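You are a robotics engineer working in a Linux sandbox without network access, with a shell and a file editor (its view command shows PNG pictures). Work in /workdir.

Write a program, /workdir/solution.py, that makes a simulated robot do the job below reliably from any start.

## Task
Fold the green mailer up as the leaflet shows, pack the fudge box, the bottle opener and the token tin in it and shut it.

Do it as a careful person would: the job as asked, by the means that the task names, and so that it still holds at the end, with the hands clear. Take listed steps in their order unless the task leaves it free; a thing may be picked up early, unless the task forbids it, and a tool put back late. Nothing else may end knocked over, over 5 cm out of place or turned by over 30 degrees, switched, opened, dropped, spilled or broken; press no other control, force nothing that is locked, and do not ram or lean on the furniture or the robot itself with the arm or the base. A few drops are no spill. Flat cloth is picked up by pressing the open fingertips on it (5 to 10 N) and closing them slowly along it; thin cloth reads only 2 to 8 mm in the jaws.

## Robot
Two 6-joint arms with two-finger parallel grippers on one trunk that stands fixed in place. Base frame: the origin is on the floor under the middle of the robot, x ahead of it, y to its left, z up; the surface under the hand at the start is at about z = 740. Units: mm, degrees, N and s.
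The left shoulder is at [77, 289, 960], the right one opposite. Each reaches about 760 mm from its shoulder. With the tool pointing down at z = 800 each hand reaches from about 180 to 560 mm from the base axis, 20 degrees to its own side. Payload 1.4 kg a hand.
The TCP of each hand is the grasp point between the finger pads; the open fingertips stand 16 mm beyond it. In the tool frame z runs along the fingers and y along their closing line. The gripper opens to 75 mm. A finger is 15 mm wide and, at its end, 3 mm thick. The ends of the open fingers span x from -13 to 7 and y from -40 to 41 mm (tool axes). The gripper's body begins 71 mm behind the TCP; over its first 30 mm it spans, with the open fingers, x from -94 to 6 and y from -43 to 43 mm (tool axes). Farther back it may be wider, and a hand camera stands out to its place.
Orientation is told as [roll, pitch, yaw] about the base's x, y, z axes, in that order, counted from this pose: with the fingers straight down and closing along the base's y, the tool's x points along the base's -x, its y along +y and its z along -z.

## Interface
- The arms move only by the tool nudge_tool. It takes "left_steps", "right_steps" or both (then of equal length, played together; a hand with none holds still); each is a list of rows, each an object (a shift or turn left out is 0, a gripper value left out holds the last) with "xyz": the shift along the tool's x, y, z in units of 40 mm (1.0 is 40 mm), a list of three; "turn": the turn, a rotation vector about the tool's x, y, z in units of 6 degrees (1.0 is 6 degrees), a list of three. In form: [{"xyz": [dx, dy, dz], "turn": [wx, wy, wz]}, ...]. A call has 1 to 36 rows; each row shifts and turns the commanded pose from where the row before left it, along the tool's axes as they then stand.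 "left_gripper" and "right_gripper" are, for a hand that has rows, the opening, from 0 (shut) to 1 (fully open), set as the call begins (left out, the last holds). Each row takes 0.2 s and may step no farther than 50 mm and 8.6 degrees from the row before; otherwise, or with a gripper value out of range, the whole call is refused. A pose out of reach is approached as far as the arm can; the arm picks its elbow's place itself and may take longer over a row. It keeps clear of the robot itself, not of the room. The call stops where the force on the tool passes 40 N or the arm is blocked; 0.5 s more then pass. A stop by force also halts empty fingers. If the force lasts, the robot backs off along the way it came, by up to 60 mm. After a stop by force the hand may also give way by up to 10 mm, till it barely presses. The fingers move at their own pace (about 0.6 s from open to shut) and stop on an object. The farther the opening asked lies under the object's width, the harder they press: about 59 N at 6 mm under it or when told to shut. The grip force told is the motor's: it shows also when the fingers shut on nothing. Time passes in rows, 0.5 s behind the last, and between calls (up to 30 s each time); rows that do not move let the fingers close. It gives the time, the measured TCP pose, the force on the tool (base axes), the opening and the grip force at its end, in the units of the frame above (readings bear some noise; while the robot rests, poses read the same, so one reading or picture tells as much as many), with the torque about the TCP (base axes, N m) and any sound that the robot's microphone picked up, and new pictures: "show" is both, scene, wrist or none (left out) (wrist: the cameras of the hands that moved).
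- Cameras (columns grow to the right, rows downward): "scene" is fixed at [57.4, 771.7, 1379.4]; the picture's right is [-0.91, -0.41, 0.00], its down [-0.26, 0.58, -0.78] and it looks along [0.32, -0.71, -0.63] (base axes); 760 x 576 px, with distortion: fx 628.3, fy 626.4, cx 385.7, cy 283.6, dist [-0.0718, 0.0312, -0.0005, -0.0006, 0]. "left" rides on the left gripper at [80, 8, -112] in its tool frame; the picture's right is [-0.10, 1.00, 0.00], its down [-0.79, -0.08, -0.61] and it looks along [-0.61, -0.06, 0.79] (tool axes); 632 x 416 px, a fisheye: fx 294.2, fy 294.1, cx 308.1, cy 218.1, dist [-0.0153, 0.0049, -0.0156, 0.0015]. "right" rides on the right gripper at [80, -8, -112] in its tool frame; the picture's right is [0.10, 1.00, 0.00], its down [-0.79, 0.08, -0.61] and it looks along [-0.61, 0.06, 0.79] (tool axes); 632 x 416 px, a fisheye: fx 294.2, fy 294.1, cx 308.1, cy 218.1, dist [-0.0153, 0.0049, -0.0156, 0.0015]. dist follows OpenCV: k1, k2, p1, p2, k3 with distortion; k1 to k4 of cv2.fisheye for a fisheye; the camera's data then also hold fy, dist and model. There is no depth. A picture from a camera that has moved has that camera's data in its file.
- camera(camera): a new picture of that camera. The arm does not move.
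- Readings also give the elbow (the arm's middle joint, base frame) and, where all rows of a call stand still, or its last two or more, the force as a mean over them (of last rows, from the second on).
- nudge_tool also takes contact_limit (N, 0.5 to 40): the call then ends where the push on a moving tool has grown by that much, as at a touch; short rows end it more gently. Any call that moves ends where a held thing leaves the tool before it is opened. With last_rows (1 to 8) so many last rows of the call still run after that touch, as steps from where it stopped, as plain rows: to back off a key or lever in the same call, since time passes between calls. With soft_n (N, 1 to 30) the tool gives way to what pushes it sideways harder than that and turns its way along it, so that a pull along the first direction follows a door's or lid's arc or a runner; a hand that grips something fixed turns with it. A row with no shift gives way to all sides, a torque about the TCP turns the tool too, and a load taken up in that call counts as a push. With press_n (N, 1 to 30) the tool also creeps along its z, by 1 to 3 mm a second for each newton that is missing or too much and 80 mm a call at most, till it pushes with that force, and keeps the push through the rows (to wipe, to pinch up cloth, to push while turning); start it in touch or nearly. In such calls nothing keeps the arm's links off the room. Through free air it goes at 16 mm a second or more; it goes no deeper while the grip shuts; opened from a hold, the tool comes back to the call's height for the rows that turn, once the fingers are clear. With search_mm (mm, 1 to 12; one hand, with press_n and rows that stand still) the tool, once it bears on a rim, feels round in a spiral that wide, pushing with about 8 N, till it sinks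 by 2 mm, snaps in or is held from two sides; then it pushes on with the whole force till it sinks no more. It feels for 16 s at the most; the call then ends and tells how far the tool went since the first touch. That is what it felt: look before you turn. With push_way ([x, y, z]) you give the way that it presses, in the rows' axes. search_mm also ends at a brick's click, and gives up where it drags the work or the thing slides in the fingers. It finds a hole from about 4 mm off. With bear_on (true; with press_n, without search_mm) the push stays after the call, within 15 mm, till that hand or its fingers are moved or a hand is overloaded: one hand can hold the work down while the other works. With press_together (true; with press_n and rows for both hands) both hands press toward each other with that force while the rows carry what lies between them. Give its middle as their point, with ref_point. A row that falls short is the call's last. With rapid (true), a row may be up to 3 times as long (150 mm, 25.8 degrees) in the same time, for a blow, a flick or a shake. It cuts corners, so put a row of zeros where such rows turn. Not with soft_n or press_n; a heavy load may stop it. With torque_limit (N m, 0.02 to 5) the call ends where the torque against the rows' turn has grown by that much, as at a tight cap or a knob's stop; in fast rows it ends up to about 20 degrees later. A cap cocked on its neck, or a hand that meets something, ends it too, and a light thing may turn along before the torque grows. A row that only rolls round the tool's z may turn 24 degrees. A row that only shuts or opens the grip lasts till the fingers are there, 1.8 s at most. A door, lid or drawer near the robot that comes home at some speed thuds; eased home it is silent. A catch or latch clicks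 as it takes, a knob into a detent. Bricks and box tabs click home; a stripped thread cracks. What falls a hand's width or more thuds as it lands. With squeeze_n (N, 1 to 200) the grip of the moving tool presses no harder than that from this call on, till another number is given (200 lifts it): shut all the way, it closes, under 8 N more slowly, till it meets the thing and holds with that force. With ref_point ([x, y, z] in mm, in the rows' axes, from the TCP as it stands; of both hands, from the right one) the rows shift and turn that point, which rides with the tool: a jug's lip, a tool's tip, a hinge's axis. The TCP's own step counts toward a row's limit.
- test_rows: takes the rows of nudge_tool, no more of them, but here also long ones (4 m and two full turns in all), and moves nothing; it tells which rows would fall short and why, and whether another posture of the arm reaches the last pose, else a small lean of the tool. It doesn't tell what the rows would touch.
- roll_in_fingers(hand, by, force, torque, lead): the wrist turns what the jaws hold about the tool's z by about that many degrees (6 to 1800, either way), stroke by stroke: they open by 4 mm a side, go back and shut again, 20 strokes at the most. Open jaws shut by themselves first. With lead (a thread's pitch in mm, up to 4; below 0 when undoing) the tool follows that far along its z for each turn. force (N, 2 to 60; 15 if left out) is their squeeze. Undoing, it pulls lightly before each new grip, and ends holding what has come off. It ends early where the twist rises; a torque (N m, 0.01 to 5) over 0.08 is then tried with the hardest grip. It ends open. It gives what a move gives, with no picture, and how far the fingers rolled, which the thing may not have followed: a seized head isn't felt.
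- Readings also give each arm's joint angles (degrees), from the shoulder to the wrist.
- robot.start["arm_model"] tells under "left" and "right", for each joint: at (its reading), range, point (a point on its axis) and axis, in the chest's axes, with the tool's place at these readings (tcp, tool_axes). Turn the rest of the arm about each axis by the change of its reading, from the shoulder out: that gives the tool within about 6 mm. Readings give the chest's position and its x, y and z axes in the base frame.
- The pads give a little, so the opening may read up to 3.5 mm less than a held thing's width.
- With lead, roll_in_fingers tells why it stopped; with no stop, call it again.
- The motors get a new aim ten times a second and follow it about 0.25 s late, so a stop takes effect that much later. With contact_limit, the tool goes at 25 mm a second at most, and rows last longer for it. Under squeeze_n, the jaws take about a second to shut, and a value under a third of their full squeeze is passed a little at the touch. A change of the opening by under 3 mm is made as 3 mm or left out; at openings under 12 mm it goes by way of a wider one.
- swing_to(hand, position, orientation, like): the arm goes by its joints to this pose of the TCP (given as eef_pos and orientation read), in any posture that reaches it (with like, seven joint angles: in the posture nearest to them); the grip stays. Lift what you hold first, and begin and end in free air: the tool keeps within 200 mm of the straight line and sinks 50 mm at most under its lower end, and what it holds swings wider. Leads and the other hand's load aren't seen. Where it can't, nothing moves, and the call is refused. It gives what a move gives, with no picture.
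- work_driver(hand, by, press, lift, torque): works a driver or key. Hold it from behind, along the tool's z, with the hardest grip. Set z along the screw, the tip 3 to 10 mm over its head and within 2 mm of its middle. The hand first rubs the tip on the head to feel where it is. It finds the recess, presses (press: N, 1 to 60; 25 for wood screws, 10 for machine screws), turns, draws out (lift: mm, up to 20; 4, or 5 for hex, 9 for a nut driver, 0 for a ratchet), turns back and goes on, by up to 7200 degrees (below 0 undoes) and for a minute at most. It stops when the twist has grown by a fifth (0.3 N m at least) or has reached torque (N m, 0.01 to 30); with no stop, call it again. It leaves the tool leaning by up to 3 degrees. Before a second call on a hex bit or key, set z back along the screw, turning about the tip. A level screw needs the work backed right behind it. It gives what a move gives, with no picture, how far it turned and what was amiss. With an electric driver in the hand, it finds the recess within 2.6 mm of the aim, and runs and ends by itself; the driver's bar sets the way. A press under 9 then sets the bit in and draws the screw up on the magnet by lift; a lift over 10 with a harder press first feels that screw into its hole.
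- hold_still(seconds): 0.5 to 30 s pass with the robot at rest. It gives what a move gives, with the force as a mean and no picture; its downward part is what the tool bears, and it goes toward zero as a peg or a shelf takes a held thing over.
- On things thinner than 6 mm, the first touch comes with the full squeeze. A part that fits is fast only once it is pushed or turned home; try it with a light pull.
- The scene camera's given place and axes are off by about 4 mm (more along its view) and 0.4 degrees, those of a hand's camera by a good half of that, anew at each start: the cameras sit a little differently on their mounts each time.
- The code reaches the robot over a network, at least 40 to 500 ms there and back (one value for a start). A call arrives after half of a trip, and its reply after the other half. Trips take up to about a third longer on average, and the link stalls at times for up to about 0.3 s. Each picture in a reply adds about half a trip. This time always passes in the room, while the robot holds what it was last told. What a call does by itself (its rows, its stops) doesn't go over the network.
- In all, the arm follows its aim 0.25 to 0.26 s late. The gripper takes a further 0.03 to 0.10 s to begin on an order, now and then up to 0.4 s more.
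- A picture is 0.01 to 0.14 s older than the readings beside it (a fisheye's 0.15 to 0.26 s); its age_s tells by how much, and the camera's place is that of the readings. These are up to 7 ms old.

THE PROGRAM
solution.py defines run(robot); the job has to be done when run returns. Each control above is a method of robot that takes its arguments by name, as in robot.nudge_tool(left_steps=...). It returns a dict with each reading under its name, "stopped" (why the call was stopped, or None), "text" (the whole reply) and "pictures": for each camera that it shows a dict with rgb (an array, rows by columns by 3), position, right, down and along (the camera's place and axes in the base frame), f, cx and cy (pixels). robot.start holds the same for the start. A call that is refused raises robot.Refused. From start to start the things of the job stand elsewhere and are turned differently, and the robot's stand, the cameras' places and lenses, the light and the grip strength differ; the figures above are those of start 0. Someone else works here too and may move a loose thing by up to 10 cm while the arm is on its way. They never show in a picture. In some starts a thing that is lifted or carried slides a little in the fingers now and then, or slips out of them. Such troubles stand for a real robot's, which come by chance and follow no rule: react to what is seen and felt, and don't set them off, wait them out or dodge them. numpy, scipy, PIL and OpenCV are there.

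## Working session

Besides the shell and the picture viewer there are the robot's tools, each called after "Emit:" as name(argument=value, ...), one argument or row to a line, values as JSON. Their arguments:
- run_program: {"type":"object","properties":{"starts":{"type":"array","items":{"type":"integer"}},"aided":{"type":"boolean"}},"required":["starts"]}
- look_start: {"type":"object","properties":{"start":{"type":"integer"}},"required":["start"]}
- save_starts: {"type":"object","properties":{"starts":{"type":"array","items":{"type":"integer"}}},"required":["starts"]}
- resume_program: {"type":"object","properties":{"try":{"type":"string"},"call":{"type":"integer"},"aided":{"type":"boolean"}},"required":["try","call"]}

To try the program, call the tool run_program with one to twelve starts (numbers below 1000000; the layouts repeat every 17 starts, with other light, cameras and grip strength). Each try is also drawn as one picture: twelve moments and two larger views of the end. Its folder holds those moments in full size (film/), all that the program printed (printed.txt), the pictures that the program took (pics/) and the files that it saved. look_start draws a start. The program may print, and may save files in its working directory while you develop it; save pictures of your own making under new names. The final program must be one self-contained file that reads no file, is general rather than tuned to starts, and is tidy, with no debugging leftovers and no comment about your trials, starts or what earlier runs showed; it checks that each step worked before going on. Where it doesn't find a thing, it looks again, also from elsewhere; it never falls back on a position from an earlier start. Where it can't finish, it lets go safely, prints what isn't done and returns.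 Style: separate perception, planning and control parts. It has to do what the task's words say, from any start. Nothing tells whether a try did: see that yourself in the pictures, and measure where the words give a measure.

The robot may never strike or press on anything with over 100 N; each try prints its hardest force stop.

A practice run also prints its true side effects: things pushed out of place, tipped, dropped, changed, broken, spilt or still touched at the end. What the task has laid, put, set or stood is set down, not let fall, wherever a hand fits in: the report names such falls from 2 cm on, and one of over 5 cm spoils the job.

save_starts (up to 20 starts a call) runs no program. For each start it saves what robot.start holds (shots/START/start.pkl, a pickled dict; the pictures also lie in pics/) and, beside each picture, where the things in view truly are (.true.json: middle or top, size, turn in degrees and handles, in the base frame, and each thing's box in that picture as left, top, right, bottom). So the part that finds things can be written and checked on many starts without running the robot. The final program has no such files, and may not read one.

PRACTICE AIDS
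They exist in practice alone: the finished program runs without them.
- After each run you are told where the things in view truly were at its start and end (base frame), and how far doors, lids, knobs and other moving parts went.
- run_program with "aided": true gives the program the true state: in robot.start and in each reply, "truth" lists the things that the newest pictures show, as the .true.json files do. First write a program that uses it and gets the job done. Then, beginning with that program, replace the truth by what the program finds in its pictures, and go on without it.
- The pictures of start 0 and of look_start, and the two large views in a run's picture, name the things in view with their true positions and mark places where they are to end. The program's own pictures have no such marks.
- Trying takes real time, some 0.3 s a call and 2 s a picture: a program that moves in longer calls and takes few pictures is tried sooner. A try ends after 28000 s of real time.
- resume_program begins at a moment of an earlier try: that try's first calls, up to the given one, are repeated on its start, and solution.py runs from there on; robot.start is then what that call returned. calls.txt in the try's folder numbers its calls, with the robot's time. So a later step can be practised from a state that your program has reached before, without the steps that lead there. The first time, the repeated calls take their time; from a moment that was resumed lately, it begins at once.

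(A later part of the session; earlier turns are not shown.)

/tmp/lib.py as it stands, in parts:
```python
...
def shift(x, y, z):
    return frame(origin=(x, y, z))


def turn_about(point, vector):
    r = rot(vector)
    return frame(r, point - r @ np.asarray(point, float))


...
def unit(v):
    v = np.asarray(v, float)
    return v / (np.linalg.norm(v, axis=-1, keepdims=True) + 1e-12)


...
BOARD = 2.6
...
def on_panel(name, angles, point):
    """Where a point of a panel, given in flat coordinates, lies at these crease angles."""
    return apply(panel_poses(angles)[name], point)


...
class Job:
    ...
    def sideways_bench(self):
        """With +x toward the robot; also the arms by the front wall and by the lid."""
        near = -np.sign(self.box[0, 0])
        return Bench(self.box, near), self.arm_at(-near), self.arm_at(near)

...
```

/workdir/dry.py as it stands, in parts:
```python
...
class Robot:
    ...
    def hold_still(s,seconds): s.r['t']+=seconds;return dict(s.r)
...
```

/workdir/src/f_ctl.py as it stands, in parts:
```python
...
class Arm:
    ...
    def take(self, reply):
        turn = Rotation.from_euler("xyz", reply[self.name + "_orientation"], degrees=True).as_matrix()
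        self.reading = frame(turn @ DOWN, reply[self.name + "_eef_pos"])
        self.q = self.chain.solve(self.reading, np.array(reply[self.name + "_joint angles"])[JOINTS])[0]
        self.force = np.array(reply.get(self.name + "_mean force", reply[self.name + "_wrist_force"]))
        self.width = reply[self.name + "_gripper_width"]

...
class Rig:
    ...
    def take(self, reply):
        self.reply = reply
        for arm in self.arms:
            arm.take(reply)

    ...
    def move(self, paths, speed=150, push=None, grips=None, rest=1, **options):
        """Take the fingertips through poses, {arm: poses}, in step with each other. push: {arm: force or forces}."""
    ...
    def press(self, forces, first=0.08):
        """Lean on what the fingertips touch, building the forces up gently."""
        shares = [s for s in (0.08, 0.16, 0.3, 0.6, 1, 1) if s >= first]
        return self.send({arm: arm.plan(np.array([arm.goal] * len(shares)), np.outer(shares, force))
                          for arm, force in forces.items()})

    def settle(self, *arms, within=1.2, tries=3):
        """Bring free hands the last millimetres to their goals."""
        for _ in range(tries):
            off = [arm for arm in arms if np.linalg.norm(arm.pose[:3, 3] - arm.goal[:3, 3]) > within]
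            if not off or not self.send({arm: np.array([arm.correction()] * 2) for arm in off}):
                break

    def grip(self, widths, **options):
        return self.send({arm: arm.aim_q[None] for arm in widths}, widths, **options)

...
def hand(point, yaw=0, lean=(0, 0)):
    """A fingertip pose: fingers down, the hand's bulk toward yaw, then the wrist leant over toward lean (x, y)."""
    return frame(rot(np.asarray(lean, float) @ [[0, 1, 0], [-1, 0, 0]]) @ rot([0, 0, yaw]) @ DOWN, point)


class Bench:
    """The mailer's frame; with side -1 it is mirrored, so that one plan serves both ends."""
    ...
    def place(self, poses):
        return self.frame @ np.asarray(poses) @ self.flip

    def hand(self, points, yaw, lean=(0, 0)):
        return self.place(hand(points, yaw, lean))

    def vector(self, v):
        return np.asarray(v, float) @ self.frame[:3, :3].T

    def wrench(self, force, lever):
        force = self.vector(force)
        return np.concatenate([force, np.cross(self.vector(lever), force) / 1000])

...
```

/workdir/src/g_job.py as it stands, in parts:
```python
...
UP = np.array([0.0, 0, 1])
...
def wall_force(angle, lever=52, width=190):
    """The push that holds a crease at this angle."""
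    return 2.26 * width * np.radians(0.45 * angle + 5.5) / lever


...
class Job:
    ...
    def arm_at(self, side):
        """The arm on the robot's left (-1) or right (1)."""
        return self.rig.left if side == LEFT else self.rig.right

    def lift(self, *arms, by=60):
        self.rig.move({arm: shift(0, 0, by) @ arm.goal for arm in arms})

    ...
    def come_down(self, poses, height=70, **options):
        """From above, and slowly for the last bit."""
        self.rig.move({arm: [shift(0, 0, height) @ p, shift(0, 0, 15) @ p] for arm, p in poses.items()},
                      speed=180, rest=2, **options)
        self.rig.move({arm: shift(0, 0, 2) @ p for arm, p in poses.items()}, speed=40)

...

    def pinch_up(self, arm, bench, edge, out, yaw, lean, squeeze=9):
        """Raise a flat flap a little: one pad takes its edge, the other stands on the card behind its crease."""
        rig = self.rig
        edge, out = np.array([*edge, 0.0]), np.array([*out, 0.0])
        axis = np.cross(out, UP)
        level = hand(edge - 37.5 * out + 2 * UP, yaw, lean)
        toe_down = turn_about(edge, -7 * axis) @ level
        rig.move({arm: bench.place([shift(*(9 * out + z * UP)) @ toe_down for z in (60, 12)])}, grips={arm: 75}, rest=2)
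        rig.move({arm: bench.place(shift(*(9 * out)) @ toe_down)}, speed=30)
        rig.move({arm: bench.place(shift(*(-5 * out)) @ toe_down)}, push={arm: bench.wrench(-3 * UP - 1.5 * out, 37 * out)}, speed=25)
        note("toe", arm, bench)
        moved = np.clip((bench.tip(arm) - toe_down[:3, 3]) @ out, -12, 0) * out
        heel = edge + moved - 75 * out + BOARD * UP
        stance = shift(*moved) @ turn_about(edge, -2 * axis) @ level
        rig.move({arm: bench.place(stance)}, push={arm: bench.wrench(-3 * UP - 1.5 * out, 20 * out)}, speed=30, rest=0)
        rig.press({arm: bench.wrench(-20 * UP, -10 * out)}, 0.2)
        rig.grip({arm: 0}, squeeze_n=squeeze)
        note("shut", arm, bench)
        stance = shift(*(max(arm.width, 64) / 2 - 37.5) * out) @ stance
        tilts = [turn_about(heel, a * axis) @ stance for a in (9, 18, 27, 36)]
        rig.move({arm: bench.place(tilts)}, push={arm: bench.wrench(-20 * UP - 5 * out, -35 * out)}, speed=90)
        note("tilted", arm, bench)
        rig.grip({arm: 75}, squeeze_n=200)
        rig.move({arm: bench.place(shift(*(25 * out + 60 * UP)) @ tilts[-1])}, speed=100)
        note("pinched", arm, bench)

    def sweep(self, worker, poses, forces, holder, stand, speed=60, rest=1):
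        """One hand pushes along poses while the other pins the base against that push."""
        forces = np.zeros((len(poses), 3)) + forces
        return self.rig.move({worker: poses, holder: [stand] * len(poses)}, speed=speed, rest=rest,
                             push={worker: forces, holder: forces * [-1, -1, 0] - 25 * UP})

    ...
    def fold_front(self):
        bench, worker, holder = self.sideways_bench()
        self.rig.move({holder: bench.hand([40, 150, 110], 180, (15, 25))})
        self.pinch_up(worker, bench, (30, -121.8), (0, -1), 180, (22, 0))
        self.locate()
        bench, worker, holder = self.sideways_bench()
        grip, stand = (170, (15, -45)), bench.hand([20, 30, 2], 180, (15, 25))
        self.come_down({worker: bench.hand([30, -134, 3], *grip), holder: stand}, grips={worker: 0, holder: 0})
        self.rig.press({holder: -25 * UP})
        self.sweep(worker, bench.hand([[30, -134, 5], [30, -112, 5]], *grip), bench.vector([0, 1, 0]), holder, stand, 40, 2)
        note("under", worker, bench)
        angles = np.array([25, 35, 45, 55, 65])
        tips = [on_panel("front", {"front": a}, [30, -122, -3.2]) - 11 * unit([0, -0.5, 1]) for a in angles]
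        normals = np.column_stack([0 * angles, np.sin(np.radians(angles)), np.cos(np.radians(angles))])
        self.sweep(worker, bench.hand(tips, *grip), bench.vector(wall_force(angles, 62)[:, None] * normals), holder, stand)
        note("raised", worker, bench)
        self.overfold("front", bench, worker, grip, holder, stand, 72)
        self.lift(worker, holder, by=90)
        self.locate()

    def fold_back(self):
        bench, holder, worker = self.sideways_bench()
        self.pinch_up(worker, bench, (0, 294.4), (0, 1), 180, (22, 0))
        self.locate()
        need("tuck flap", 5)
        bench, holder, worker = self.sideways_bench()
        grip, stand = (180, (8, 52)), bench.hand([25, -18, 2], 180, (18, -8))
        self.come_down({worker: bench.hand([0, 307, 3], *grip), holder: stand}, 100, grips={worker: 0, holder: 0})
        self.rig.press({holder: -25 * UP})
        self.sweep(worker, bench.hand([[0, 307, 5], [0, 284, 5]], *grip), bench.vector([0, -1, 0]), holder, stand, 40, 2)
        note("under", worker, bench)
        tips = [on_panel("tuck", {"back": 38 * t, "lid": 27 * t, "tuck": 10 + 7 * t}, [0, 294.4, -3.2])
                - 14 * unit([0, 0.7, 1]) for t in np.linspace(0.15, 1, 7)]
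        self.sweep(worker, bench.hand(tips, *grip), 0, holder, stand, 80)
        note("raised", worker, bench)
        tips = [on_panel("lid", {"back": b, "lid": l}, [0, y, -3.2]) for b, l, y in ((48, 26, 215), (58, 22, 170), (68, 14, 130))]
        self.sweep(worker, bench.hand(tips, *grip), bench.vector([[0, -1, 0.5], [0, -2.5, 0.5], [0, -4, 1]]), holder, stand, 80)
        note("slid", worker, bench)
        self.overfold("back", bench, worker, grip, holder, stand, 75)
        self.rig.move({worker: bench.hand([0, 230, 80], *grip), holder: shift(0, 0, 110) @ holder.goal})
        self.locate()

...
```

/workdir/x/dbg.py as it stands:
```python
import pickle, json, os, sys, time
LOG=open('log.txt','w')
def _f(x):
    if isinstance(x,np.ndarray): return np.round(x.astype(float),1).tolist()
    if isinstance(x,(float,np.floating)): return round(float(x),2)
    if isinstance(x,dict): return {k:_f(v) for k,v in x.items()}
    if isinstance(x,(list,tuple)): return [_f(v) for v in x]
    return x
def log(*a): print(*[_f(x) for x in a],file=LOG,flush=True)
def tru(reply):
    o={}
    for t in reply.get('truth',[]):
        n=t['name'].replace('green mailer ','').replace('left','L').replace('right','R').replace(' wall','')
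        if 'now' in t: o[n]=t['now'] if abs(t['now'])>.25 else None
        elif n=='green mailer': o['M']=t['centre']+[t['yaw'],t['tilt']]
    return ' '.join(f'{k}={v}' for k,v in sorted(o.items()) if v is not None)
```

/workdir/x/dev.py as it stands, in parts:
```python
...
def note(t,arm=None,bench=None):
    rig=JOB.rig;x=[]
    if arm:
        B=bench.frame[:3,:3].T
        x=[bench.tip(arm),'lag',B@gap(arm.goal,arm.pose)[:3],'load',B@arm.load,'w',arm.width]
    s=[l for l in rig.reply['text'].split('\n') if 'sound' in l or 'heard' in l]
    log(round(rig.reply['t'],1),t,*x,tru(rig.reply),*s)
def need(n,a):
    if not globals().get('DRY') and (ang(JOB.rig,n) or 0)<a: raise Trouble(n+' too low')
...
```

View /workdir/pics/a.png

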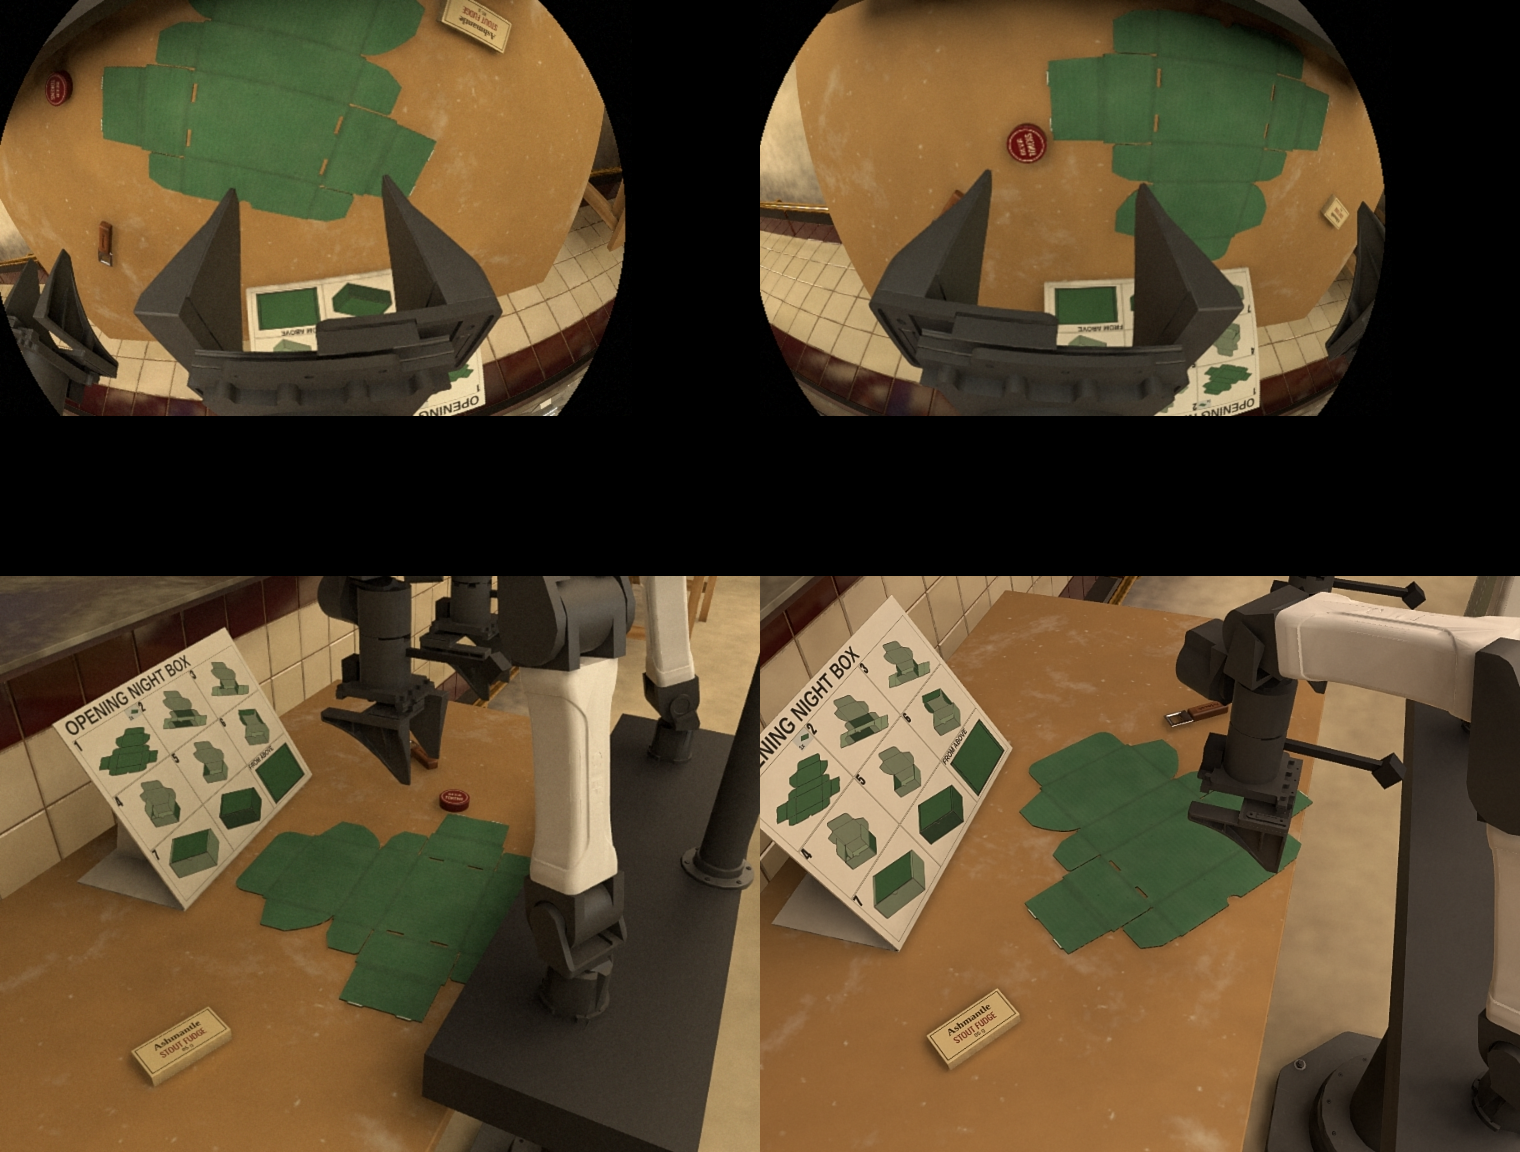

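```bash
cd /workdir && python3 - <<'E'
s=open('/workdir/src/g_job.py').read()
a=s.index('    STEPS')
s=s[:a]+'''    def pin_base(self, side):
        """The other arm pins the base at its far end, while the arm on this side works."""
        holder = self.arm_at(-side)
        stand = Bench(self.box, -side).hand([45, -8, 2], 175, (25, -8))
        self.come_down({holder: stand}, 110, grips={holder: 0})
        self.rig.press({holder: -20 * UP})
        return holder, stand

    def fold_ears(self, side):
        bench, worker = Bench(self.box, side), self.arm_at(side)
        self.rig.move({worker: bench.hand([190, -20, 130], 30, (25, -10))}, grips={worker: 0})
        holder, stand = self.pin_base(side)
        for wall, way, yaw, leans in (("back", 1, 30, [(30, 0), (25, -20)]), ("front", -1, 18, [(28, -5), (30, 3)])):
            ear = (wall + " ear", 1)

            def tip(angle, lever=39):
                return on_panel(ear[0:2], {wall: 86, ear: angle}, [95 + lever, way * 72, -6])

            def poses(angles, lever=39):
                return [bench.hand(tip(a, lever), yaw, leans[0] + np.clip(a / 140, 0, 1) * np.subtract(leans[1], leans[0])) for a in angles]

            start = poses([-32], 47)[0]
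            self.sweep(worker, [shift(0, 0, 75) @ bench.hand([175, way * 70, 10], yaw, leans[0]), shift(0, 0, 20) @ shift(*bench.vector([15, 0, 0])) @ start, start], 0, holder, stand, 130)
            angles = np.linspace(0, 138, 9)
            forces = [bench.vector(wall_force(a, 39, 58) * unit(tip(a + 1) - tip(a - 1))) for a in angles]
            self.sweep(worker, poses(angles), forces, holder, stand, 70, 3)
            note(wall + " ear over", worker, bench)
            self.rig.take(self.rig.robot.hold_still(seconds=5))
            note("held", worker, bench)
            back = poses([110, 85, 60])
            self.sweep(worker, back + [shift(*bench.vector([30, 0, 80])) @ back[-1]], 0, holder, stand, 110)
            note("let go", worker, bench)
        self.lift(holder, by=110)
        self.locate()

    def roll_side(self, side):
        rig, worker = self.rig, self.arm_at(side)
        outer, top, inner = (("outer", 1), ("top", 1), ("inner", 1))
        self.pinch_up(worker, Bench(self.box, side), (228.7, 0), (1, 0), 90, (0, -15), squeeze=6)
        self.locate()
        need(("left" if side < 0 else "right") + " inner wall", 3)
        bench, lean = Bench(self.box, side), (48, -8)
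        self.rig.move({worker: bench.hand([242, -15, 50], 90, lean)}, grips={worker: 0})
        holder, stand = self.pin_base(side)
        self.sweep(worker, bench.hand([[242, -15, 15]], 90, lean), 0, holder, stand, 120, 2)
        self.sweep(worker, bench.hand([[242, -15, 4], [218, -15, 4]], 90, lean), bench.vector([[0, 0, 0], [-1, 0, 0]]), holder, stand, 40, 2)
        note("under", worker, bench)
        tips = [on_panel(inner, {outer: 45 * t, top: 4 + 13 * t, inner: 7 + 8 * t}, [228.7, -15, -3.2])
                - 13 * unit([0.6, 0, 1]) for t in np.linspace(0.2, 1, 5)]
        self.sweep(worker, bench.hand(tips + [[125, -15, 75]], 90, lean), bench.vector([-1, 0, 0.5]), holder, stand, 70)
        note("raised", worker, bench)
        rig.grip({worker: 50})

        def straddle(width, tilt, height):
            toe = np.array([100.5, -20, height])
            return bench.place(turn_about(toe, [0, tilt, 0]) @ hand(toe - [width / 2, 0, 0], 90, (0, -8)))

        inward = bench.vector([-3, 0, -1])
        self.sweep(worker, [straddle(50, 48, 47)], inward, holder, stand)
        note("upright", worker, bench)
        self.sweep(worker, [straddle(50, t, 47) for t in (32, 16, 0)], inward, holder, stand, 80)
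        note("rolled", worker, bench)
        rig.grip({worker: 36})
        self.sweep(worker, [straddle(36, 0, 42), straddle(36, 0, 22)], inward, holder, stand)
        note("down", worker, bench)
        rig.grip({worker: 22})
        self.sweep(worker, [straddle(16, 0, 20)], inward / 2, holder, stand)
        note("near", worker, bench)
        rig.grip({worker: 0}, squeeze_n=25)
        note("shut", worker, bench)
        rig.grip({worker: 35}, squeeze_n=200)
        note("open", worker, bench)
        rig.move({worker: shift(0, 0, 100) @ straddle(12, 0, 20), holder: shift(0, 0, 110) @ holder.goal})
        self.locate()

    STEPS = ["turn_sideways", "fold_front", "fold_back", "turn_square", "fold_ears 1", "fold_ears -1", "roll_side 1", "roll_side -1"]
'''
open('/workdir/src/g_job.py','w').write(s)
E
./mk 20 fold_back "roll_side -1";  grep -E 'TROUBLE|^\[' /tmp/dry/log.txt
```

```text
resume 020_start16 call 92 t 200.9 200.9 fold_back.pkl
dry ok 100 calls 243 s ['overfold/sweep[709]: 9 tip-fing', 'sweep[694]: 16 bodyC-bodyB', 'grip[541]: 16 bodyC-bodyB', 'sweep[694]: 18 bodyB-bodyC', 'grip[541]: 18 bodyB-bodyC', 'sweep[694]: 15 bodyB-bodyC', 'grip[541]: 15 bodyB-bodyC']
```

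Emit:
resume_program(
  try="020_start16",
  call=92,
  aided=true,
)

```text
start 16: the program ran to its end; ended at 224 s after 10 calls; force stops 0; side effects: none; picture: runs/021_start16/film.png
truly, at the start (base frame, mm): green mailer middle [448.0, 8.0, 741.0], turned -94.0 degrees; fudge box middle [599.0, 433.0, 748.0], turned 173.0 degrees; green mailer inside top [452.0, 7.0, 743.0], turned -94.0 degrees; bottle opener middle [699.0, -274.0, 748.0], turned -14.0 degrees; token tin middle [587.0, -212.0, 748.0], turned 62.0 degrees; green mailer left front ear middle [367.0, 134.0, 741.0], turned to -0.0 degrees (shut 90.0, open 0.0); green mailer front wall middle [358.0, 13.0, 741.0], turned to -0.0 degrees (shut 90.0, open 0.0); green mailer left outer wall middle [456.0, 137.0, 741.0], turned to -0.0 degrees (shut 90.0, open 0.0); green mailer left wall top middle [459.0, 172.0, 741.0], turned to 0.0 degrees (shut 90.0, open 0.0); green mailer right front ear middle [351.0, -108.0, 741.0], turned to -0.0 degrees (shut 90.0, open 0.0); green mailer left inner wall middle [461.0, 206.0, 741.0], turned to 0.0 degrees (shut 90.0, open 0.0); green mailer left back ear middle [545.0, 123.0, 741.0], turned to 0.0 degrees (shut 90.0, open 0.0); green mailer right outer wall middle [440.0, -122.0, 741.0], turned to -0.0 degrees (shut 90.0, open 0.0); green mailer back wall middle [538.0, 2.0, 741.0], turned to -0.0 degrees (shut 90.0, open 0.0); green mailer right wall top middle [437.0, -157.0, 741.0], turned to 0.0 degrees (shut 90.0, open 0.0); green mailer right inner wall middle [435.0, -191.0, 741.0], turned to 0.0 degrees (shut 90.0, open 0.0)
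truly, at the end (base frame, mm): green mailer middle [414.0, -4.0, 742.0], turned -6.0 degrees; fudge box middle [599.0, 433.0, 748.0], turned 173.0 degrees; green mailer inside top [415.0, 0.0, 743.0], turned -6.0 degrees; bottle opener middle [699.0, -274.0, 748.0], turned -14.0 degrees; token tin middle [587.0, -212.0, 748.0], turned 62.0 degrees; green mailer tuck flap middle [441.0, 260.0, 744.0], turned to 4.1 degrees (shut 90.0, open 0.0); green mailer lid middle [432.0, 175.0, 742.0], turned to -0.0 degrees (shut 90.0, open 0.0); green mailer front wall middle [408.0, -65.0, 773.0], turned to 84.8 degrees (shut 90.0, open 0.0); green mailer left lid wing middle [322.0, 186.0, 742.0], turned to 0.7 degrees (shut 90.0, open 0.0); green mailer left front ear middle [288.0, -57.0, 771.0], turned to -8.7 degrees (shut 90.0, open 0.0); green mailer right lid wing middle [542.0, 165.0, 742.0], turned to 0.3 degrees (shut 90.0, open 0.0); green mailer back wall middle [423.0, 86.0, 742.0], turned to -0.0 degrees (shut 90.0, open 0.0); green mailer right front ear middle [528.0, -81.0, 771.0], turned to -8.7 degrees (shut 90.0, open 0.0); green mailer left outer wall middle [285.0, 9.0, 741.0], turned to -0.4 degrees (shut 90.0, open 0.0); green mailer left back ear middle [303.0, 97.0, 742.0], turned to 0.2 degrees (shut 90.0, open 0.0); green mailer right back ear middle [544.0, 73.0, 742.0], turned to 0.1 degrees (shut 90.0, open 0.0)
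truly, parts that move: green mailer left front ear turns from 90 (shut) to 0 (open) degrees: -0 at the start, -23.2 to -0 on the way, -8.7 at the end; green mailer front wall turns from 90 (shut) to 0 (open) degrees: -0 at the start, -0 to 144.8 on the way, 84.8 at the end; green mailer left outer wall turns from 90 (shut) to 0 (open) degrees: -0 at the start, -0.4 to -0 on the way, -0.4 at the end; green mailer left wall top turns from 90 (shut) to 0 (open) degrees: 0 at the start, 0 to 0.5 on the way, 0.4 at the end; green mailer right front ear turns from 90 (shut) to 0 (open) degrees: -0 at the start, -23.2 to 0.3 on the way, -8.7 at the end; green mailer left inner wall turns from 90 (shut) to 0 (open) degrees: 0 at the start, 0 to 0 on the way, 0 at the end; green mailer left back ear turns from 90 (shut) to 0 (open) degrees: 0 at the start, -0.1 to 0.2 on the way, 0.2 at the end; green mailer right outer wall turns from 90 (shut) to 0 (open) degrees: -0 at the start, -0.1 to 0.1 on the way, 0 at the end
trouble tuck flap too low
```

```bash
cd /workdir && sed -i 's/abs(t\[.now.\])>.25/abs(t["now"])>1.2/' x/dbg.py; cat $(./last)/log.txt | sed -E 's/[LR] [a-z]+( wing)?=-?0\.[0-9] ?//g' | cut -c1-250
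```

```text
== fold_back 200.9
207.2 toe [-0.1, 263.1, 5.7] lag [0.1, -10.7, 0.9] load [-0.6, -3.8, -3.1] w 74.9 L front ear=-8.7 M=[415.0, -2.0, 742.0, -6.0, 0] R front ear=-8.7 front=85.0
216.9 shut [0.7, 257.0, -0.7] lag [-0.7, -0.0, 4.0] load [3.6, 1.0, -15.4] w 67.3 L front ear=-8.7 M=[415.0, -3.0, 742.0, -6.0, 0] R front ear=-8.7 front=84.8
219.9 tilted [-2.0, 235.6, 13.6] lag [2.0, 10.7, 9.4] load [5.5, -2.4, -12.6] w 41.6 L front ear=-8.7 M=[415.0, -3.0, 741.0, -6.0, 0] R front ear=-8.7 front=84.8 tuck flap=4.1
223.4 pinched [0.4, 271.0, 81.2] lag [-0.4, 0.3, 1.9] load [0.4, 0.4, -0.6] w 74.9 L front ear=-8.7 M=[414.0, -4.0, 742.0, -6.0, 0] R front ear=-8.7 front=84.8 tuck flap=4.1
223.4 located L front ear=-8.7 M=[414.0, -4.0, 742.0, -6.0, 0] R front ear=-8.7 front=84.8 tuck flap=4.1
TROUBLE tuck flap too low
```

```bash
cd /workdir && python3 - <<'E'
s=open('/workdir/src/g_job.py').read()
a=s.index('    def pinch_up(');b=s.index('    def sweep(')
s=s[:a]+'''    def pinch_up(self, arm, bench, edge, out, span, yaw, lean, squeeze=8):
        """Raise a flat flap a little: one pad takes its edge, the other stands on the card behind its crease."""
        rig = self.rig
        edge, out = np.array([*edge, 0.0]), np.array([*out, 0.0])
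        axis, heel = np.cross(out, UP), edge - span * out + BOARD * UP

        def stance(width, tilt, back=0):
            return bench.place(turn_about(heel, tilt * axis) @ hand(heel + (width / 2 - back) * out, yaw, lean))

        above = stance(75, -2, (75 - span) * 0.4)
        rig.move({arm: [shift(0, 0, z) @ above for z in (60, 12)]}, grips={arm: 75}, rest=2, squeeze_n=squeeze)
        rig.settle(arm)
        rig.move({arm: above}, speed=30, rest=0)
        rig.press({arm: -5 * UP}, 0.3)
        note("landed", arm, bench)
        rig.grip({arm: span})
        note("gathered", arm, bench)
        heel += ((bench.tip(arm) - heel) @ out - span / 2) * out
        rig.move({arm: stance(span, -2)}, push={arm: -6 * UP}, rest=0)
        rig.press({arm: bench.wrench(-18 * UP, -8 * out)}, 0.6)
        on_heel = bench.wrench(-18 * UP - 3 * out, -span / 2 * out)
        for top in (26, 38):
            rig.grip({arm: span - 6})
            note("shut", arm, bench)
            rig.move({arm: [stance(span, t) for t in np.linspace(0, top, 4)[1:]]}, push={arm: on_heel}, speed=150)
            note("tilted", arm, bench)
            if top < 38:
                rig.move({arm: [stance(75, top), stance(75, top / 2), stance(75, 0)]}, grips={arm: 75}, speed=100,
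                         push={arm: bench.wrench(-18 * UP, -25 * out)})
                note("again", arm, bench)
                rig.move({arm: stance(span, 0)}, push={arm: bench.wrench(-18 * UP, -25 * out)}, rest=0)
        rig.grip({arm: 75}, squeeze_n=200)
        rig.move({arm: shift(*bench.vector(25 * out + 60 * UP)) @ arm.goal}, speed=100)
        note("pinched", arm, bench)

'''+s[b:]
s=s.replace("(30, -121.8), (0, -1), 180","(30, -121.8), (0, -1), 67, 180").replace("(0, 294.4), (0, 1), 180","(0, 294.4), (0, 1), 65, 180").replace("(228.7, 0), (1, 0), 90","(228.7, 0), (1, 0), 65, 90")
open('/workdir/src/g_job.py','w').write(s)
E
./mk 20 fold_back "roll_side -1";  grep -E 'TROUBLE|^\[' /tmp/dry/log.txt
```

```text
resume 020_start16 call 92 t 200.9 200.9 fold_back.pkl
dry ok 120 calls 264 s ['overfold/sweep[718]: 9 tip-fing', 'sweep[703]: 16 bodyC-bodyB', 'grip[541]: 16 bodyC-bodyB', 'sweep[703]: 18 bodyB-bodyC', 'grip[541]: 18 bodyB-bodyC', 'sweep[703]: 15 bodyB-bodyC', 'grip[541]: 15 bodyB-bodyC']
```

Emit:
resume_program(
  try="020_start16",
  call=92,
  aided=true,
)

```text
start 16: the program ran to its end; ended at 406 s after 83 calls; force stops 0; side effects: invite box front is still touched; invite box right front ear is still touched; picture: runs/022_start16/film.png
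truly, at the start (base frame, mm): green mailer middle [448.0, 8.0, 741.0], turned -94.0 degrees; fudge box middle [599.0, 433.0, 748.0], turned 173.0 degrees; green mailer inside top [452.0, 7.0, 743.0], turned -94.0 degrees; bottle opener middle [699.0, -274.0, 748.0], turned -14.0 degrees; token tin middle [587.0, -212.0, 748.0], turned 62.0 degrees; green mailer left front ear middle [367.0, 134.0, 741.0], turned to -0.0 degrees (shut 90.0, open 0.0); green mailer front wall middle [358.0, 13.0, 741.0], turned to -0.0 degrees (shut 90.0, open 0.0); green mailer left outer wall middle [456.0, 137.0, 741.0], turned to -0.0 degrees (shut 90.0, open 0.0); green mailer left wall top middle [459.0, 172.0, 741.0], turned to 0.0 degrees (shut 90.0, open 0.0); green mailer right front ear middle [351.0, -108.0, 741.0], turned to -0.0 degrees (shut 90.0, open 0.0); green mailer left inner wall middle [461.0, 206.0, 741.0], turned to 0.0 degrees (shut 90.0, open 0.0); green mailer left back ear middle [545.0, 123.0, 741.0], turned to 0.0 degrees (shut 90.0, open 0.0); green mailer right outer wall middle [440.0, -122.0, 741.0], turned to -0.0 degrees (shut 90.0, open 0.0); green mailer back wall middle [538.0, 2.0, 741.0], turned to -0.0 degrees (shut 90.0, open 0.0); green mailer right wall top middle [437.0, -157.0, 741.0], turned to 0.0 degrees (shut 90.0, open 0.0); green mailer right inner wall middle [435.0, -191.0, 741.0], turned to 0.0 degrees (shut 90.0, open 0.0)
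truly, at the end (base frame, mm): green mailer middle [401.0, -79.0, 763.0], turned -69.0 degrees; fudge box middle [599.0, 433.0, 748.0], turned 173.0 degrees; green mailer inside top [405.0, -77.0, 763.0], turned -69.0 degrees; bottle opener middle [699.0, -274.0, 748.0], turned -14.0 degrees; token tin middle [587.0, -212.0, 748.0], turned 62.0 degrees; green mailer right front ear middle [413.0, -186.0, 810.0], turned to 68.5 degrees (shut 90.0, open 0.0); green mailer right outer wall middle [447.0, -200.0, 763.0], turned to -0.0 degrees (shut 90.0, open 0.0); green mailer right wall top middle [460.0, -233.0, 763.0], turned to 0.2 degrees (shut 90.0, open 0.0); green mailer left inner wall middle [330.0, 107.0, 763.0], turned to -0.0 degrees (shut 90.0, open 0.0); green mailer front wall middle [353.0, -97.0, 815.0], turned to 77.4 degrees (shut 90.0, open 0.0); green mailer right inner wall middle [472.0, -265.0, 763.0], turned to -0.1 degrees (shut 90.0, open 0.0); green mailer left wall top middle [342.0, 75.0, 763.0], turned to 0.3 degrees (shut 90.0, open 0.0); green mailer right back ear middle [507.0, -147.0, 776.0], turned to 76.1 degrees (shut 90.0, open 0.0); green mailer left outer wall middle [354.0, 42.0, 763.0], turned to 0.0 degrees (shut 90.0, open 0.0); green mailer left back ear middle [436.0, 64.0, 751.0], turned to -1.4 degrees (shut 90.0, open 0.0); green mailer left front ear middle [343.0, 2.0, 810.0], turned to 88.2 degrees (shut 90.0, open 0.0)
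truly, parts that move: green mailer left front ear turns from 90 (shut) to 0 (open) degrees: -0 at the start, -8.7 to 150.6 on the way, 88.2 at the end; green mailer front wall turns from 90 (shut) to 0 (open) degrees: -0 at the start, -0 to 85.1 on the way, 77.4 at the end; green mailer left outer wall turns from 90 (shut) to 0 (open) degrees: -0 at the start, -0.4 to 0.1 on the way, 0 at the end; green mailer left wall top turns from 90 (shut) to 0 (open) degrees: 0 at the start, 0 to 0.4 on the way, 0.3 at the end; green mailer right front ear turns from 90 (shut) to 0 (open) degrees: -0 at the start, -8.7 to 146.5 on the way, 68.5 at the end; green mailer left inner wall turns from 90 (shut) to 0 (open) degrees: 0 at the start, 0 to 0 on the way, -0 at the end; green mailer left back ear turns from 90 (shut) to 0 (open) degrees: 0 at the start, -5.8 to 0.2 on the way, -1.4 at the end; green mailer right outer wall turns from 90 (shut) to 0 (open) degrees: -0 at the start, -0 to 0.1 on the way, -0 at the end
trouble right inner wall too low
```

```bash
cd /workdir && cat $(./last)/log.txt | cut -c1-250
```

```text
== fold_back 200.9
210.6 landed [-0.6, 261.7, 3.1] lag [0.6, 1.2, -1.7] load [-1.8, -0.0, -7.9] w 74.6 L front ear=-8.7 M=[415.0, -2.0, 741.0, -6.0, 0] R front ear=-8.7 front=85.0
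212.1 gathered [-1.1, 261.6, 3.3] lag [1.1, 1.3, -1.9] load [-1.6, 0.0, -7.9] w 66.0 L front ear=-8.7 M=[415.0, 0.0, 742.0, -6.0, 0] R front ear=-8.7 front=84.9
220.5 shut [-1.0, 261.2, -0.1] lag [1.0, 0.4, 1.6] load [2.6, 0.5, -15.3] w 63.0 L front ear=-8.7 M=[415.0, 0.0, 742.0, -6.0, 0] R front ear=-8.7 front=84.9
223.0 tilted [-2.8, 252.8, 15.1] lag [2.8, 5.5, 1.7] load [4.2, -1.6, -11.3] w 58.7 L front ear=-8.7 M=[415.0, 0.0, 742.0, -6.0, 0] R front ear=-8.7 front=84.9 tuck flap=3.0
225.3 again [-1.1, 267.2, 1.0] lag [1.1, -0.6, 1.6] load [4.0, 1.6, -13.2] w 74.6 L front ear=-8.7 M=[415.0, 0.0, 742.0, -6.0, 0] R front ear=-8.7 front=84.9 tuck flap=3.0
232.2 shut [-1.3, 261.5, 0.5] lag [1.3, 0.1, 2.1] load [3.9, 1.8, -13.4] w 63.0 L front ear=-8.7 M=[415.0, 0.0, 742.0, -6.0, 0] R front ear=-8.7 front=84.9 tuck flap=3.1
234.4 tilted [-3.2, 250.5, 19.9] lag [3.2, 4.2, 2.7] load [3.5, -2.9, -10.4] w 58.4 L front ear=-8.7 M=[415.0, 0.0, 741.0, -6.0, 0] R front ear=-8.7 front=84.9 tuck flap=45.2
237.8 pinched [0.3, 278.4, 82.2] lag [-0.3, 1.4, 0.4] load [0.2, 0.9, -1.2] w 74.9 L front ear=-8.7 M=[415.0, -1.0, 742.0, -6.0, 0] R front ear=-8.7 front=84.9 tuck flap=17.9
237.8 located L front ear=-8.7 M=[415.0, -1.0, 742.0, -6.0, 0] R front ear=-8.7 front=84.9 tuck flap=17.9
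249.4 under [3.2, 281.0, 2.7] lag [-3.2, 3.0, 2.3] load [-0.7, -0.7, -0.2] w 0.0 L front ear=-8.7 M=[415.0, -1.0, 741.0, -6.0, 0] R front ear=-8.7 front=84.9 tuck flap=17.9
253.5 raised [-1.1, 167.6, 184.9] lag [1.1, -6.0, 4.2] load [-0.4, -2.1, 0.4] w 0.0 L front ear=-8.7 M=[415.0, 0.0, 741.0, -6.0, 0] R front ear=-8.7 back=45.6 front=84.9 lid=13.3 tuck flap=26.7
256.3 slid [2.3, 83.6, 73.2] lag [-2.3, 4.6, -6.1] load [-1.1, -4.0, -0.9] w 0.0 L front ear=-8.7 M=[415.0, 0.0, 741.0, -6.0, 0] back=71.5 front=84.9 lid=3.8 tuck flap=18.5
259.2 over [4.7, 15.3, 42.8] lag [-4.7, 5.5, -6.0] load [-1.4, -6.9, -8.6] w 0.0 L back ear=-2.8 L front ear=-8.7 M=[416.0, 0.0, 741.0, -6.0, 0] R back ear=-2.8 back=136.1 front=84.9 lid=-57.7 tuck flap=8.2
266.0 held [4.4, 14.7, 41.8] lag [-4.4, 6.1, -4.9] load [-0.7, -5.7, -8.0] w 0.0 L back ear=-5.8 L front ear=-8.7 M=[416.0, 1.0, 741.0, -7.0, 0] R back ear=-5.8 back=137.7 front=84.8 lid=-59.6 tuck flap=8.2
268.1 let go [-0.7, 95.9, 56.5] lag [0.7, -0.9, 3.5] load [2.2, 1.3, 0.5] w 0.0 L front ear=-8.7 M=[416.0, 1.0, 741.0, -7.0, 0] back=81.7 front=84.8 lid=-30.8 tuck flap=14.2
270.6 located L front ear=-8.6 M=[416.0, 0.0, 741.0, -7.0, 0] R front ear=-8.6 back=73.9 front=84.8 lid=-30.2 tuck flap=14.2
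== turn_square 270.6
279.6 gripped [47.1, -65.0, 42.3] lag [-2.1, 2.0, -0.3] load [-0.2, 0.2, -0.4] w 2.6 L front ear=-8.6 M=[416.0, -1.0, 741.0, -7.0, 0] R front ear=-8.6 back=73.4 front=84.4 lid=-30.2
286.4 located L front ear=-8.6 M=[399.0, -1.0, 742.0, -89.0, 0] R front ear=-8.6 back=70.7 front=85.0 lid=-30.3
== fold_ears 1 286.4
301.7 back ear over [59.9, 26.9, 20.6] lag [11.0, 1.6, -4.2] load [-2.4, 4.0, -1.7] w 0.0 L front ear=-8.6 M=[399.0, -1.0, 741.0, -89.0, 0] R back ear=130.9 R front ear=-8.6 back=55.9 front=85.0
307.5 held [59.9, 27.3, 20.5] lag [11.0, 1.2, -4.1] load [-2.2, 3.7, -1.4] w 0.0 L front ear=-8.6 M=[399.0, -1.0, 741.0, -89.0, 0] R back ear=131.2 R front ear=-8.6 back=55.9 front=85.0
309.9 let go [152.5, 32.5, 95.6] lag [-1.7, -2.6, 0.8] load [0.2, -0.5, 0.8] w 0.0 L front ear=-8.6 M=[399.0, -1.0, 741.0, -89.0, 0] R back ear=76.4 R front ear=-8.6 back=54.6 front=85.0
315.8 front ear over [61.2, -32.1, 20.0] lag [9.7, 3.7, -3.5] load [-1.4, -0.8, -0.5] w 0.0 L front ear=-8.6 M=[399.0, -1.0, 741.0, -89.0, 0] R back ear=76.4 R front ear=146.4 back=54.6 front=80.1
321.7 held [60.7, -31.8, 20.1] lag [10.2, 3.3, -3.6] load [-1.3, -0.6, -0.4] w 0.0 L front ear=-8.6 M=[399.0, -2.0, 741.0, -89.0, 0] R back ear=76.4 R front ear=146.5 back=54.6 front=80.1
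324.1 let go [151.1, -27.0, 96.9] lag [-0.3, -2.9, -0.5] load [1.6, -1.4, 2.3] w 0.0 L front ear=-8.6 M=[399.0, -2.0, 741.0, -89.0, 0] R back ear=76.4 R front ear=86.0 back=54.6 front=80.1
326.6 located L front ear=-8.6 M=[398.0, -1.0, 741.0, -89.0, 0] R back ear=76.4 R front ear=86.0 back=55.6 front=80.1
== fold_ears -1 326.6
351.5 back ear over [62.3, 35.4, 24.7] lag [8.6, -7.0, -8.3] load [-0.7, 0.6, -0.7] w 0.0 L back ear=-1.5 L front ear=-8.6 M=[399.0, -1.0, 741.0, -90.0, 0] R back ear=76.4 R front ear=86.0 back=31.2 front=80.1
357.3 held [62.0, 34.6, 24.2] lag [8.9, -6.2, -7.7] load [-0.3, 0.4, -0.2] w 0.0 L back ear=-1.5 L front ear=-8.6 M=[399.0, 0.0, 741.0, -90.0, 0] R back ear=76.3 R front ear=86.0 back=31.2 front=80.1
359.8 let go [151.0, 30.0, 96.5] lag [-0.2, -0.2, -0.1] load [1.7, -1.8, 2.2] w 0.0 L back ear=-1.5 L front ear=-8.6 M=[399.0, 0.0, 741.0, -90.0, 0] R back ear=76.3 R front ear=86.0 back=31.2 front=80.1
365.6 front ear over [61.1, -33.6, 20.6] lag [9.8, 5.1, -4.2] load [0.1, -1.2, 1.0] w 0.0 L back ear=-1.5 L front ear=150.0 M=[400.0, 0.0, 741.0, -90.0, 0] R back ear=76.3 R front ear=86.0 back=31.2 front=78.8
371.4 held [60.3, -33.6, 20.9] lag [10.6, 5.1, -4.5] load [0.4, -1.3, 1.0] w 0.0 L back ear=-1.5 L front ear=150.6 M=[400.0, 0.0, 741.0, -90.0, 0] R back ear=76.3 R front ear=86.0 back=31.2 front=78.8
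373.9 let go [150.8, -29.2, 97.8] lag [0.1, -0.7, -1.5] load [0.8, -0.8, 0.8] w 0.0 L front ear=88.5 M=[400.0, 0.0, 741.0, -90.0, 0] R back ear=76.3 R front ear=86.0 back=31.2 front=78.7
376.4 located L back ear=-1.4 L front ear=88.4 M=[401.0, -1.0, 756.0, -90.0, 14] R back ear=76.3 R front ear=85.9 back=32.8 front=78.7
== roll_side 1 376.4
387.5 landed [198.2, 0.0, 5.3] lag [-1.1, -0.0, -3.9] load [-0.9, 2.6, -11.0] w 74.9 L back ear=-1.4 L front ear=88.3 M=[409.0, -54.0, 741.0, -71.0, 0] R back ear=76.2 R front ear=69.1 front=78.7
388.7 gathered [195.6, 0.2, 5.0] lag [1.6, -0.2, -3.5] load [-0.3, 1.9, -9.8] w 66.0 L back ear=-1.4 L front ear=88.2 M=[409.0, -55.0, 742.0, -71.0, 0] R back ear=76.2 R front ear=68.6 front=78.7
392.4 shut [195.1, -0.6, 4.3] lag [0.4, 0.6, -2.8] load [-0.3, 2.9, -24.3] w 62.4 L back ear=-1.4 L front ear=88.2 M=[408.0, -56.0, 742.0, -71.0, 0] R back ear=76.1 R front ear=66.5 front=78.7
STOP stopped in row 3 (right hand): the held thing left the tool; the commanded pose is now the measured one []
394.2 tilted [191.1, 0.2, 12.5] lag [0.0, 0.0, 0.0] load [0.4, 0.3, -2.3] w 59.7 L back ear=-1.4 L front ear=88.2 M=[408.0, -56.0, 742.0, -71.0, 0] R back ear=76.1 R front ear=69.1 front=78.7
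397.1 again [199.2, 0.7, 4.9] lag [1.3, -0.7, -2.3] load [2.3, -0.6, -16.4] w 74.6 L back ear=-1.4 L front ear=88.2 M=[409.0, -54.0, 742.0, -71.0, 0] R back ear=76.1 R front ear=68.2 front=78.7
400.0 shut [191.6, 0.7, 4.8] lag [4.0, -0.7, -2.2] load [2.0, 0.5, -18.7] w 58.7 L back ear=-1.4 L front ear=88.2 M=[409.0, -54.0, 742.0, -71.0, 0] R back ear=76.1 R front ear=68.1 front=78.7
402.2 tilted [182.5, -1.5, 23.2] lag [6.2, 1.5, -0.6] load [-1.6, 0.9, -14.0] w 58.1 L back ear=-1.4 L front ear=88.2 M=[409.0, -54.0, 742.0, -71.0, 0] R back ear=76.1 R front ear=69.1 front=78.7
405.5 pinched [214.2, -0.8, 79.4] lag [-0.5, 0.8, 3.2] load [0.4, -2.0, 2.2] w 74.9 L back ear=-1.4 L front ear=88.2 M=[401.0, -79.0, 763.0, -69.0, 21] R back ear=76.1 R front ear=68.4 front=77.4
405.5 located L back ear=-1.4 L front ear=88.2 M=[401.0, -79.0, 763.0, -69.0, 21] R back ear=76.1 R front ear=68.5 front=77.4
TROUBLE right inner wall too low
```

```bash
cd /workdir && cat > src/h_exp.py <<'E'
def exp1(self):
    bench, worker, holder = self.sideways_bench()
    stand = bench.hand([20, 35, 2], 180, (15, 30));g=(180,(15,-5))
    self.rig.move({worker:bench.hand([40,-45,110],*g)},grips={worker:0})
    self.come_down({holder: stand}, 100, grips={holder: 0});self.rig.press({holder:-20*UP})
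    for y,hold in ((-60,0),(-64,0),(-68,0),(-68,8),(-73,0),(-78,0),(-86,0),(-86,8),(-96,0)):
        self.rig.move({worker:bench.hand([[40,-48,50],[40,y,50]],*g)},speed=40,rest=3);note(('push',y),worker,bench)
        if hold: self.rig.take(self.rig.robot.hold_still(seconds=hold));note('held',worker,bench)
        self.rig.move({worker:bench.hand([[40,-48,50]],*g)},speed=60,rest=2);note('free')
Job.exp1=exp1;Job.STEPS.append('exp1')
E
./mk 20:fold_back exp1 exp1
```

```text
resume 020_start16 call 92 t 200.9 200.9 fold_back.pkl
dry ok 22 calls 59 s ['[521]: 13 bodyB-bodyB']
```

Emit:
resume_program(
  try="020_start16",
  call=92,
  aided=true,
)

```text
start 16: the program ran to its end; ended at 265 s after 24 calls; force stops 0; side effects: invite box is still touched; picture: runs/023_start16/film.png
truly, at the start (base frame, mm): green mailer middle [448.0, 8.0, 741.0], turned -94.0 degrees; fudge box middle [599.0, 433.0, 748.0], turned 173.0 degrees; green mailer inside top [452.0, 7.0, 743.0], turned -94.0 degrees; bottle opener middle [699.0, -274.0, 748.0], turned -14.0 degrees; token tin middle [587.0, -212.0, 748.0], turned 62.0 degrees; green mailer left front ear middle [367.0, 134.0, 741.0], turned to -0.0 degrees (shut 90.0, open 0.0); green mailer front wall middle [358.0, 13.0, 741.0], turned to -0.0 degrees (shut 90.0, open 0.0); green mailer left outer wall middle [456.0, 137.0, 741.0], turned to -0.0 degrees (shut 90.0, open 0.0); green mailer left wall top middle [459.0, 172.0, 741.0], turned to 0.0 degrees (shut 90.0, open 0.0); green mailer right front ear middle [351.0, -108.0, 741.0], turned to -0.0 degrees (shut 90.0, open 0.0); green mailer left inner wall middle [461.0, 206.0, 741.0], turned to 0.0 degrees (shut 90.0, open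 0.0); green mailer left back ear middle [545.0, 123.0, 741.0], turned to 0.0 degrees (shut 90.0, open 0.0); green mailer right outer wall middle [440.0, -122.0, 741.0], turned to -0.0 degrees (shut 90.0, open 0.0); green mailer back wall middle [538.0, 2.0, 741.0], turned to -0.0 degrees (shut 90.0, open 0.0); green mailer right wall top middle [437.0, -157.0, 741.0], turned to 0.0 degrees (shut 90.0, open 0.0); green mailer right inner wall middle [435.0, -191.0, 741.0], turned to 0.0 degrees (shut 90.0, open 0.0)
truly, at the end (base frame, mm): green mailer middle [416.0, -3.0, 741.0], turned -6.0 degrees; fudge box middle [599.0, 433.0, 748.0], turned 173.0 degrees; green mailer inside top [416.0, 1.0, 743.0], turned -6.0 degrees; bottle opener middle [699.0, -274.0, 748.0], turned -14.0 degrees; token tin middle [587.0, -212.0, 748.0], turned 62.0 degrees; green mailer back wall middle [425.0, 87.0, 741.0], turned to 0.1 degrees (shut 90.0, open 0.0); green mailer front wall middle [409.0, -74.0, 770.0], turned to 68.0 degrees (shut 90.0, open 0.0); green mailer left front ear middle [288.0, -65.0, 768.0], turned to -8.6 degrees (shut 90.0, open 0.0); green mailer left back ear middle [304.0, 97.0, 742.0], turned to 0.2 degrees (shut 90.0, open 0.0); green mailer left outer wall middle [286.0, 9.0, 741.0], turned to -0.4 degrees (shut 90.0, open 0.0); green mailer lid middle [433.0, 175.0, 742.0], turned to -0.1 degrees (shut 90.0, open 0.0); green mailer left wall top middle [252.0, 13.0, 741.0], turned to 0.3 degrees (shut 90.0, open 0.0); green mailer right back ear middle [545.0, 74.0, 742.0], turned to 0.1 degrees (shut 90.0, open 0.0); green mailer left lid wing middle [324.0, 187.0, 742.0], turned to 0.2 degrees (shut 90.0, open 0.0); green mailer right outer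 wall middle [545.0, -16.0, 742.0], turned to -0.0 degrees (shut 90.0, open 0.0); green mailer left inner wall middle [218.0, 16.0, 741.0], turned to -0.0 degrees (shut 90.0, open 0.0)
truly, parts that move: green mailer left front ear turns from 90 (shut) to 0 (open) degrees: -0 at the start, -8.7 to -0 on the way, -8.6 at the end; green mailer front wall turns from 90 (shut) to 0 (open) degrees: -0 at the start, -0 to 85 on the way, 68 at the end; green mailer left outer wall turns from 90 (shut) to 0 (open) degrees: -0 at the start, -0.4 to -0 on the way, -0.4 at the end; green mailer left wall top turns from 90 (shut) to 0 (open) degrees: 0 at the start, 0 to 0.4 on the way, 0.3 at the end; green mailer right front ear turns from 90 (shut) to 0 (open) degrees: -0 at the start, -8.7 to -0 on the way, -7.4 at the end; green mailer left inner wall turns from 90 (shut) to 0 (open) degrees: 0 at the start, 0 to 0 on the way, -0 at the end; green mailer left back ear turns from 90 (shut) to 0 (open) degrees: 0 at the start, 0 to 0.2 on the way, 0.2 at the end; green mailer right outer wall turns from 90 (shut) to 0 (open) degrees: -0 at the start, -0 to -0 on the way, -0 at the end
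```

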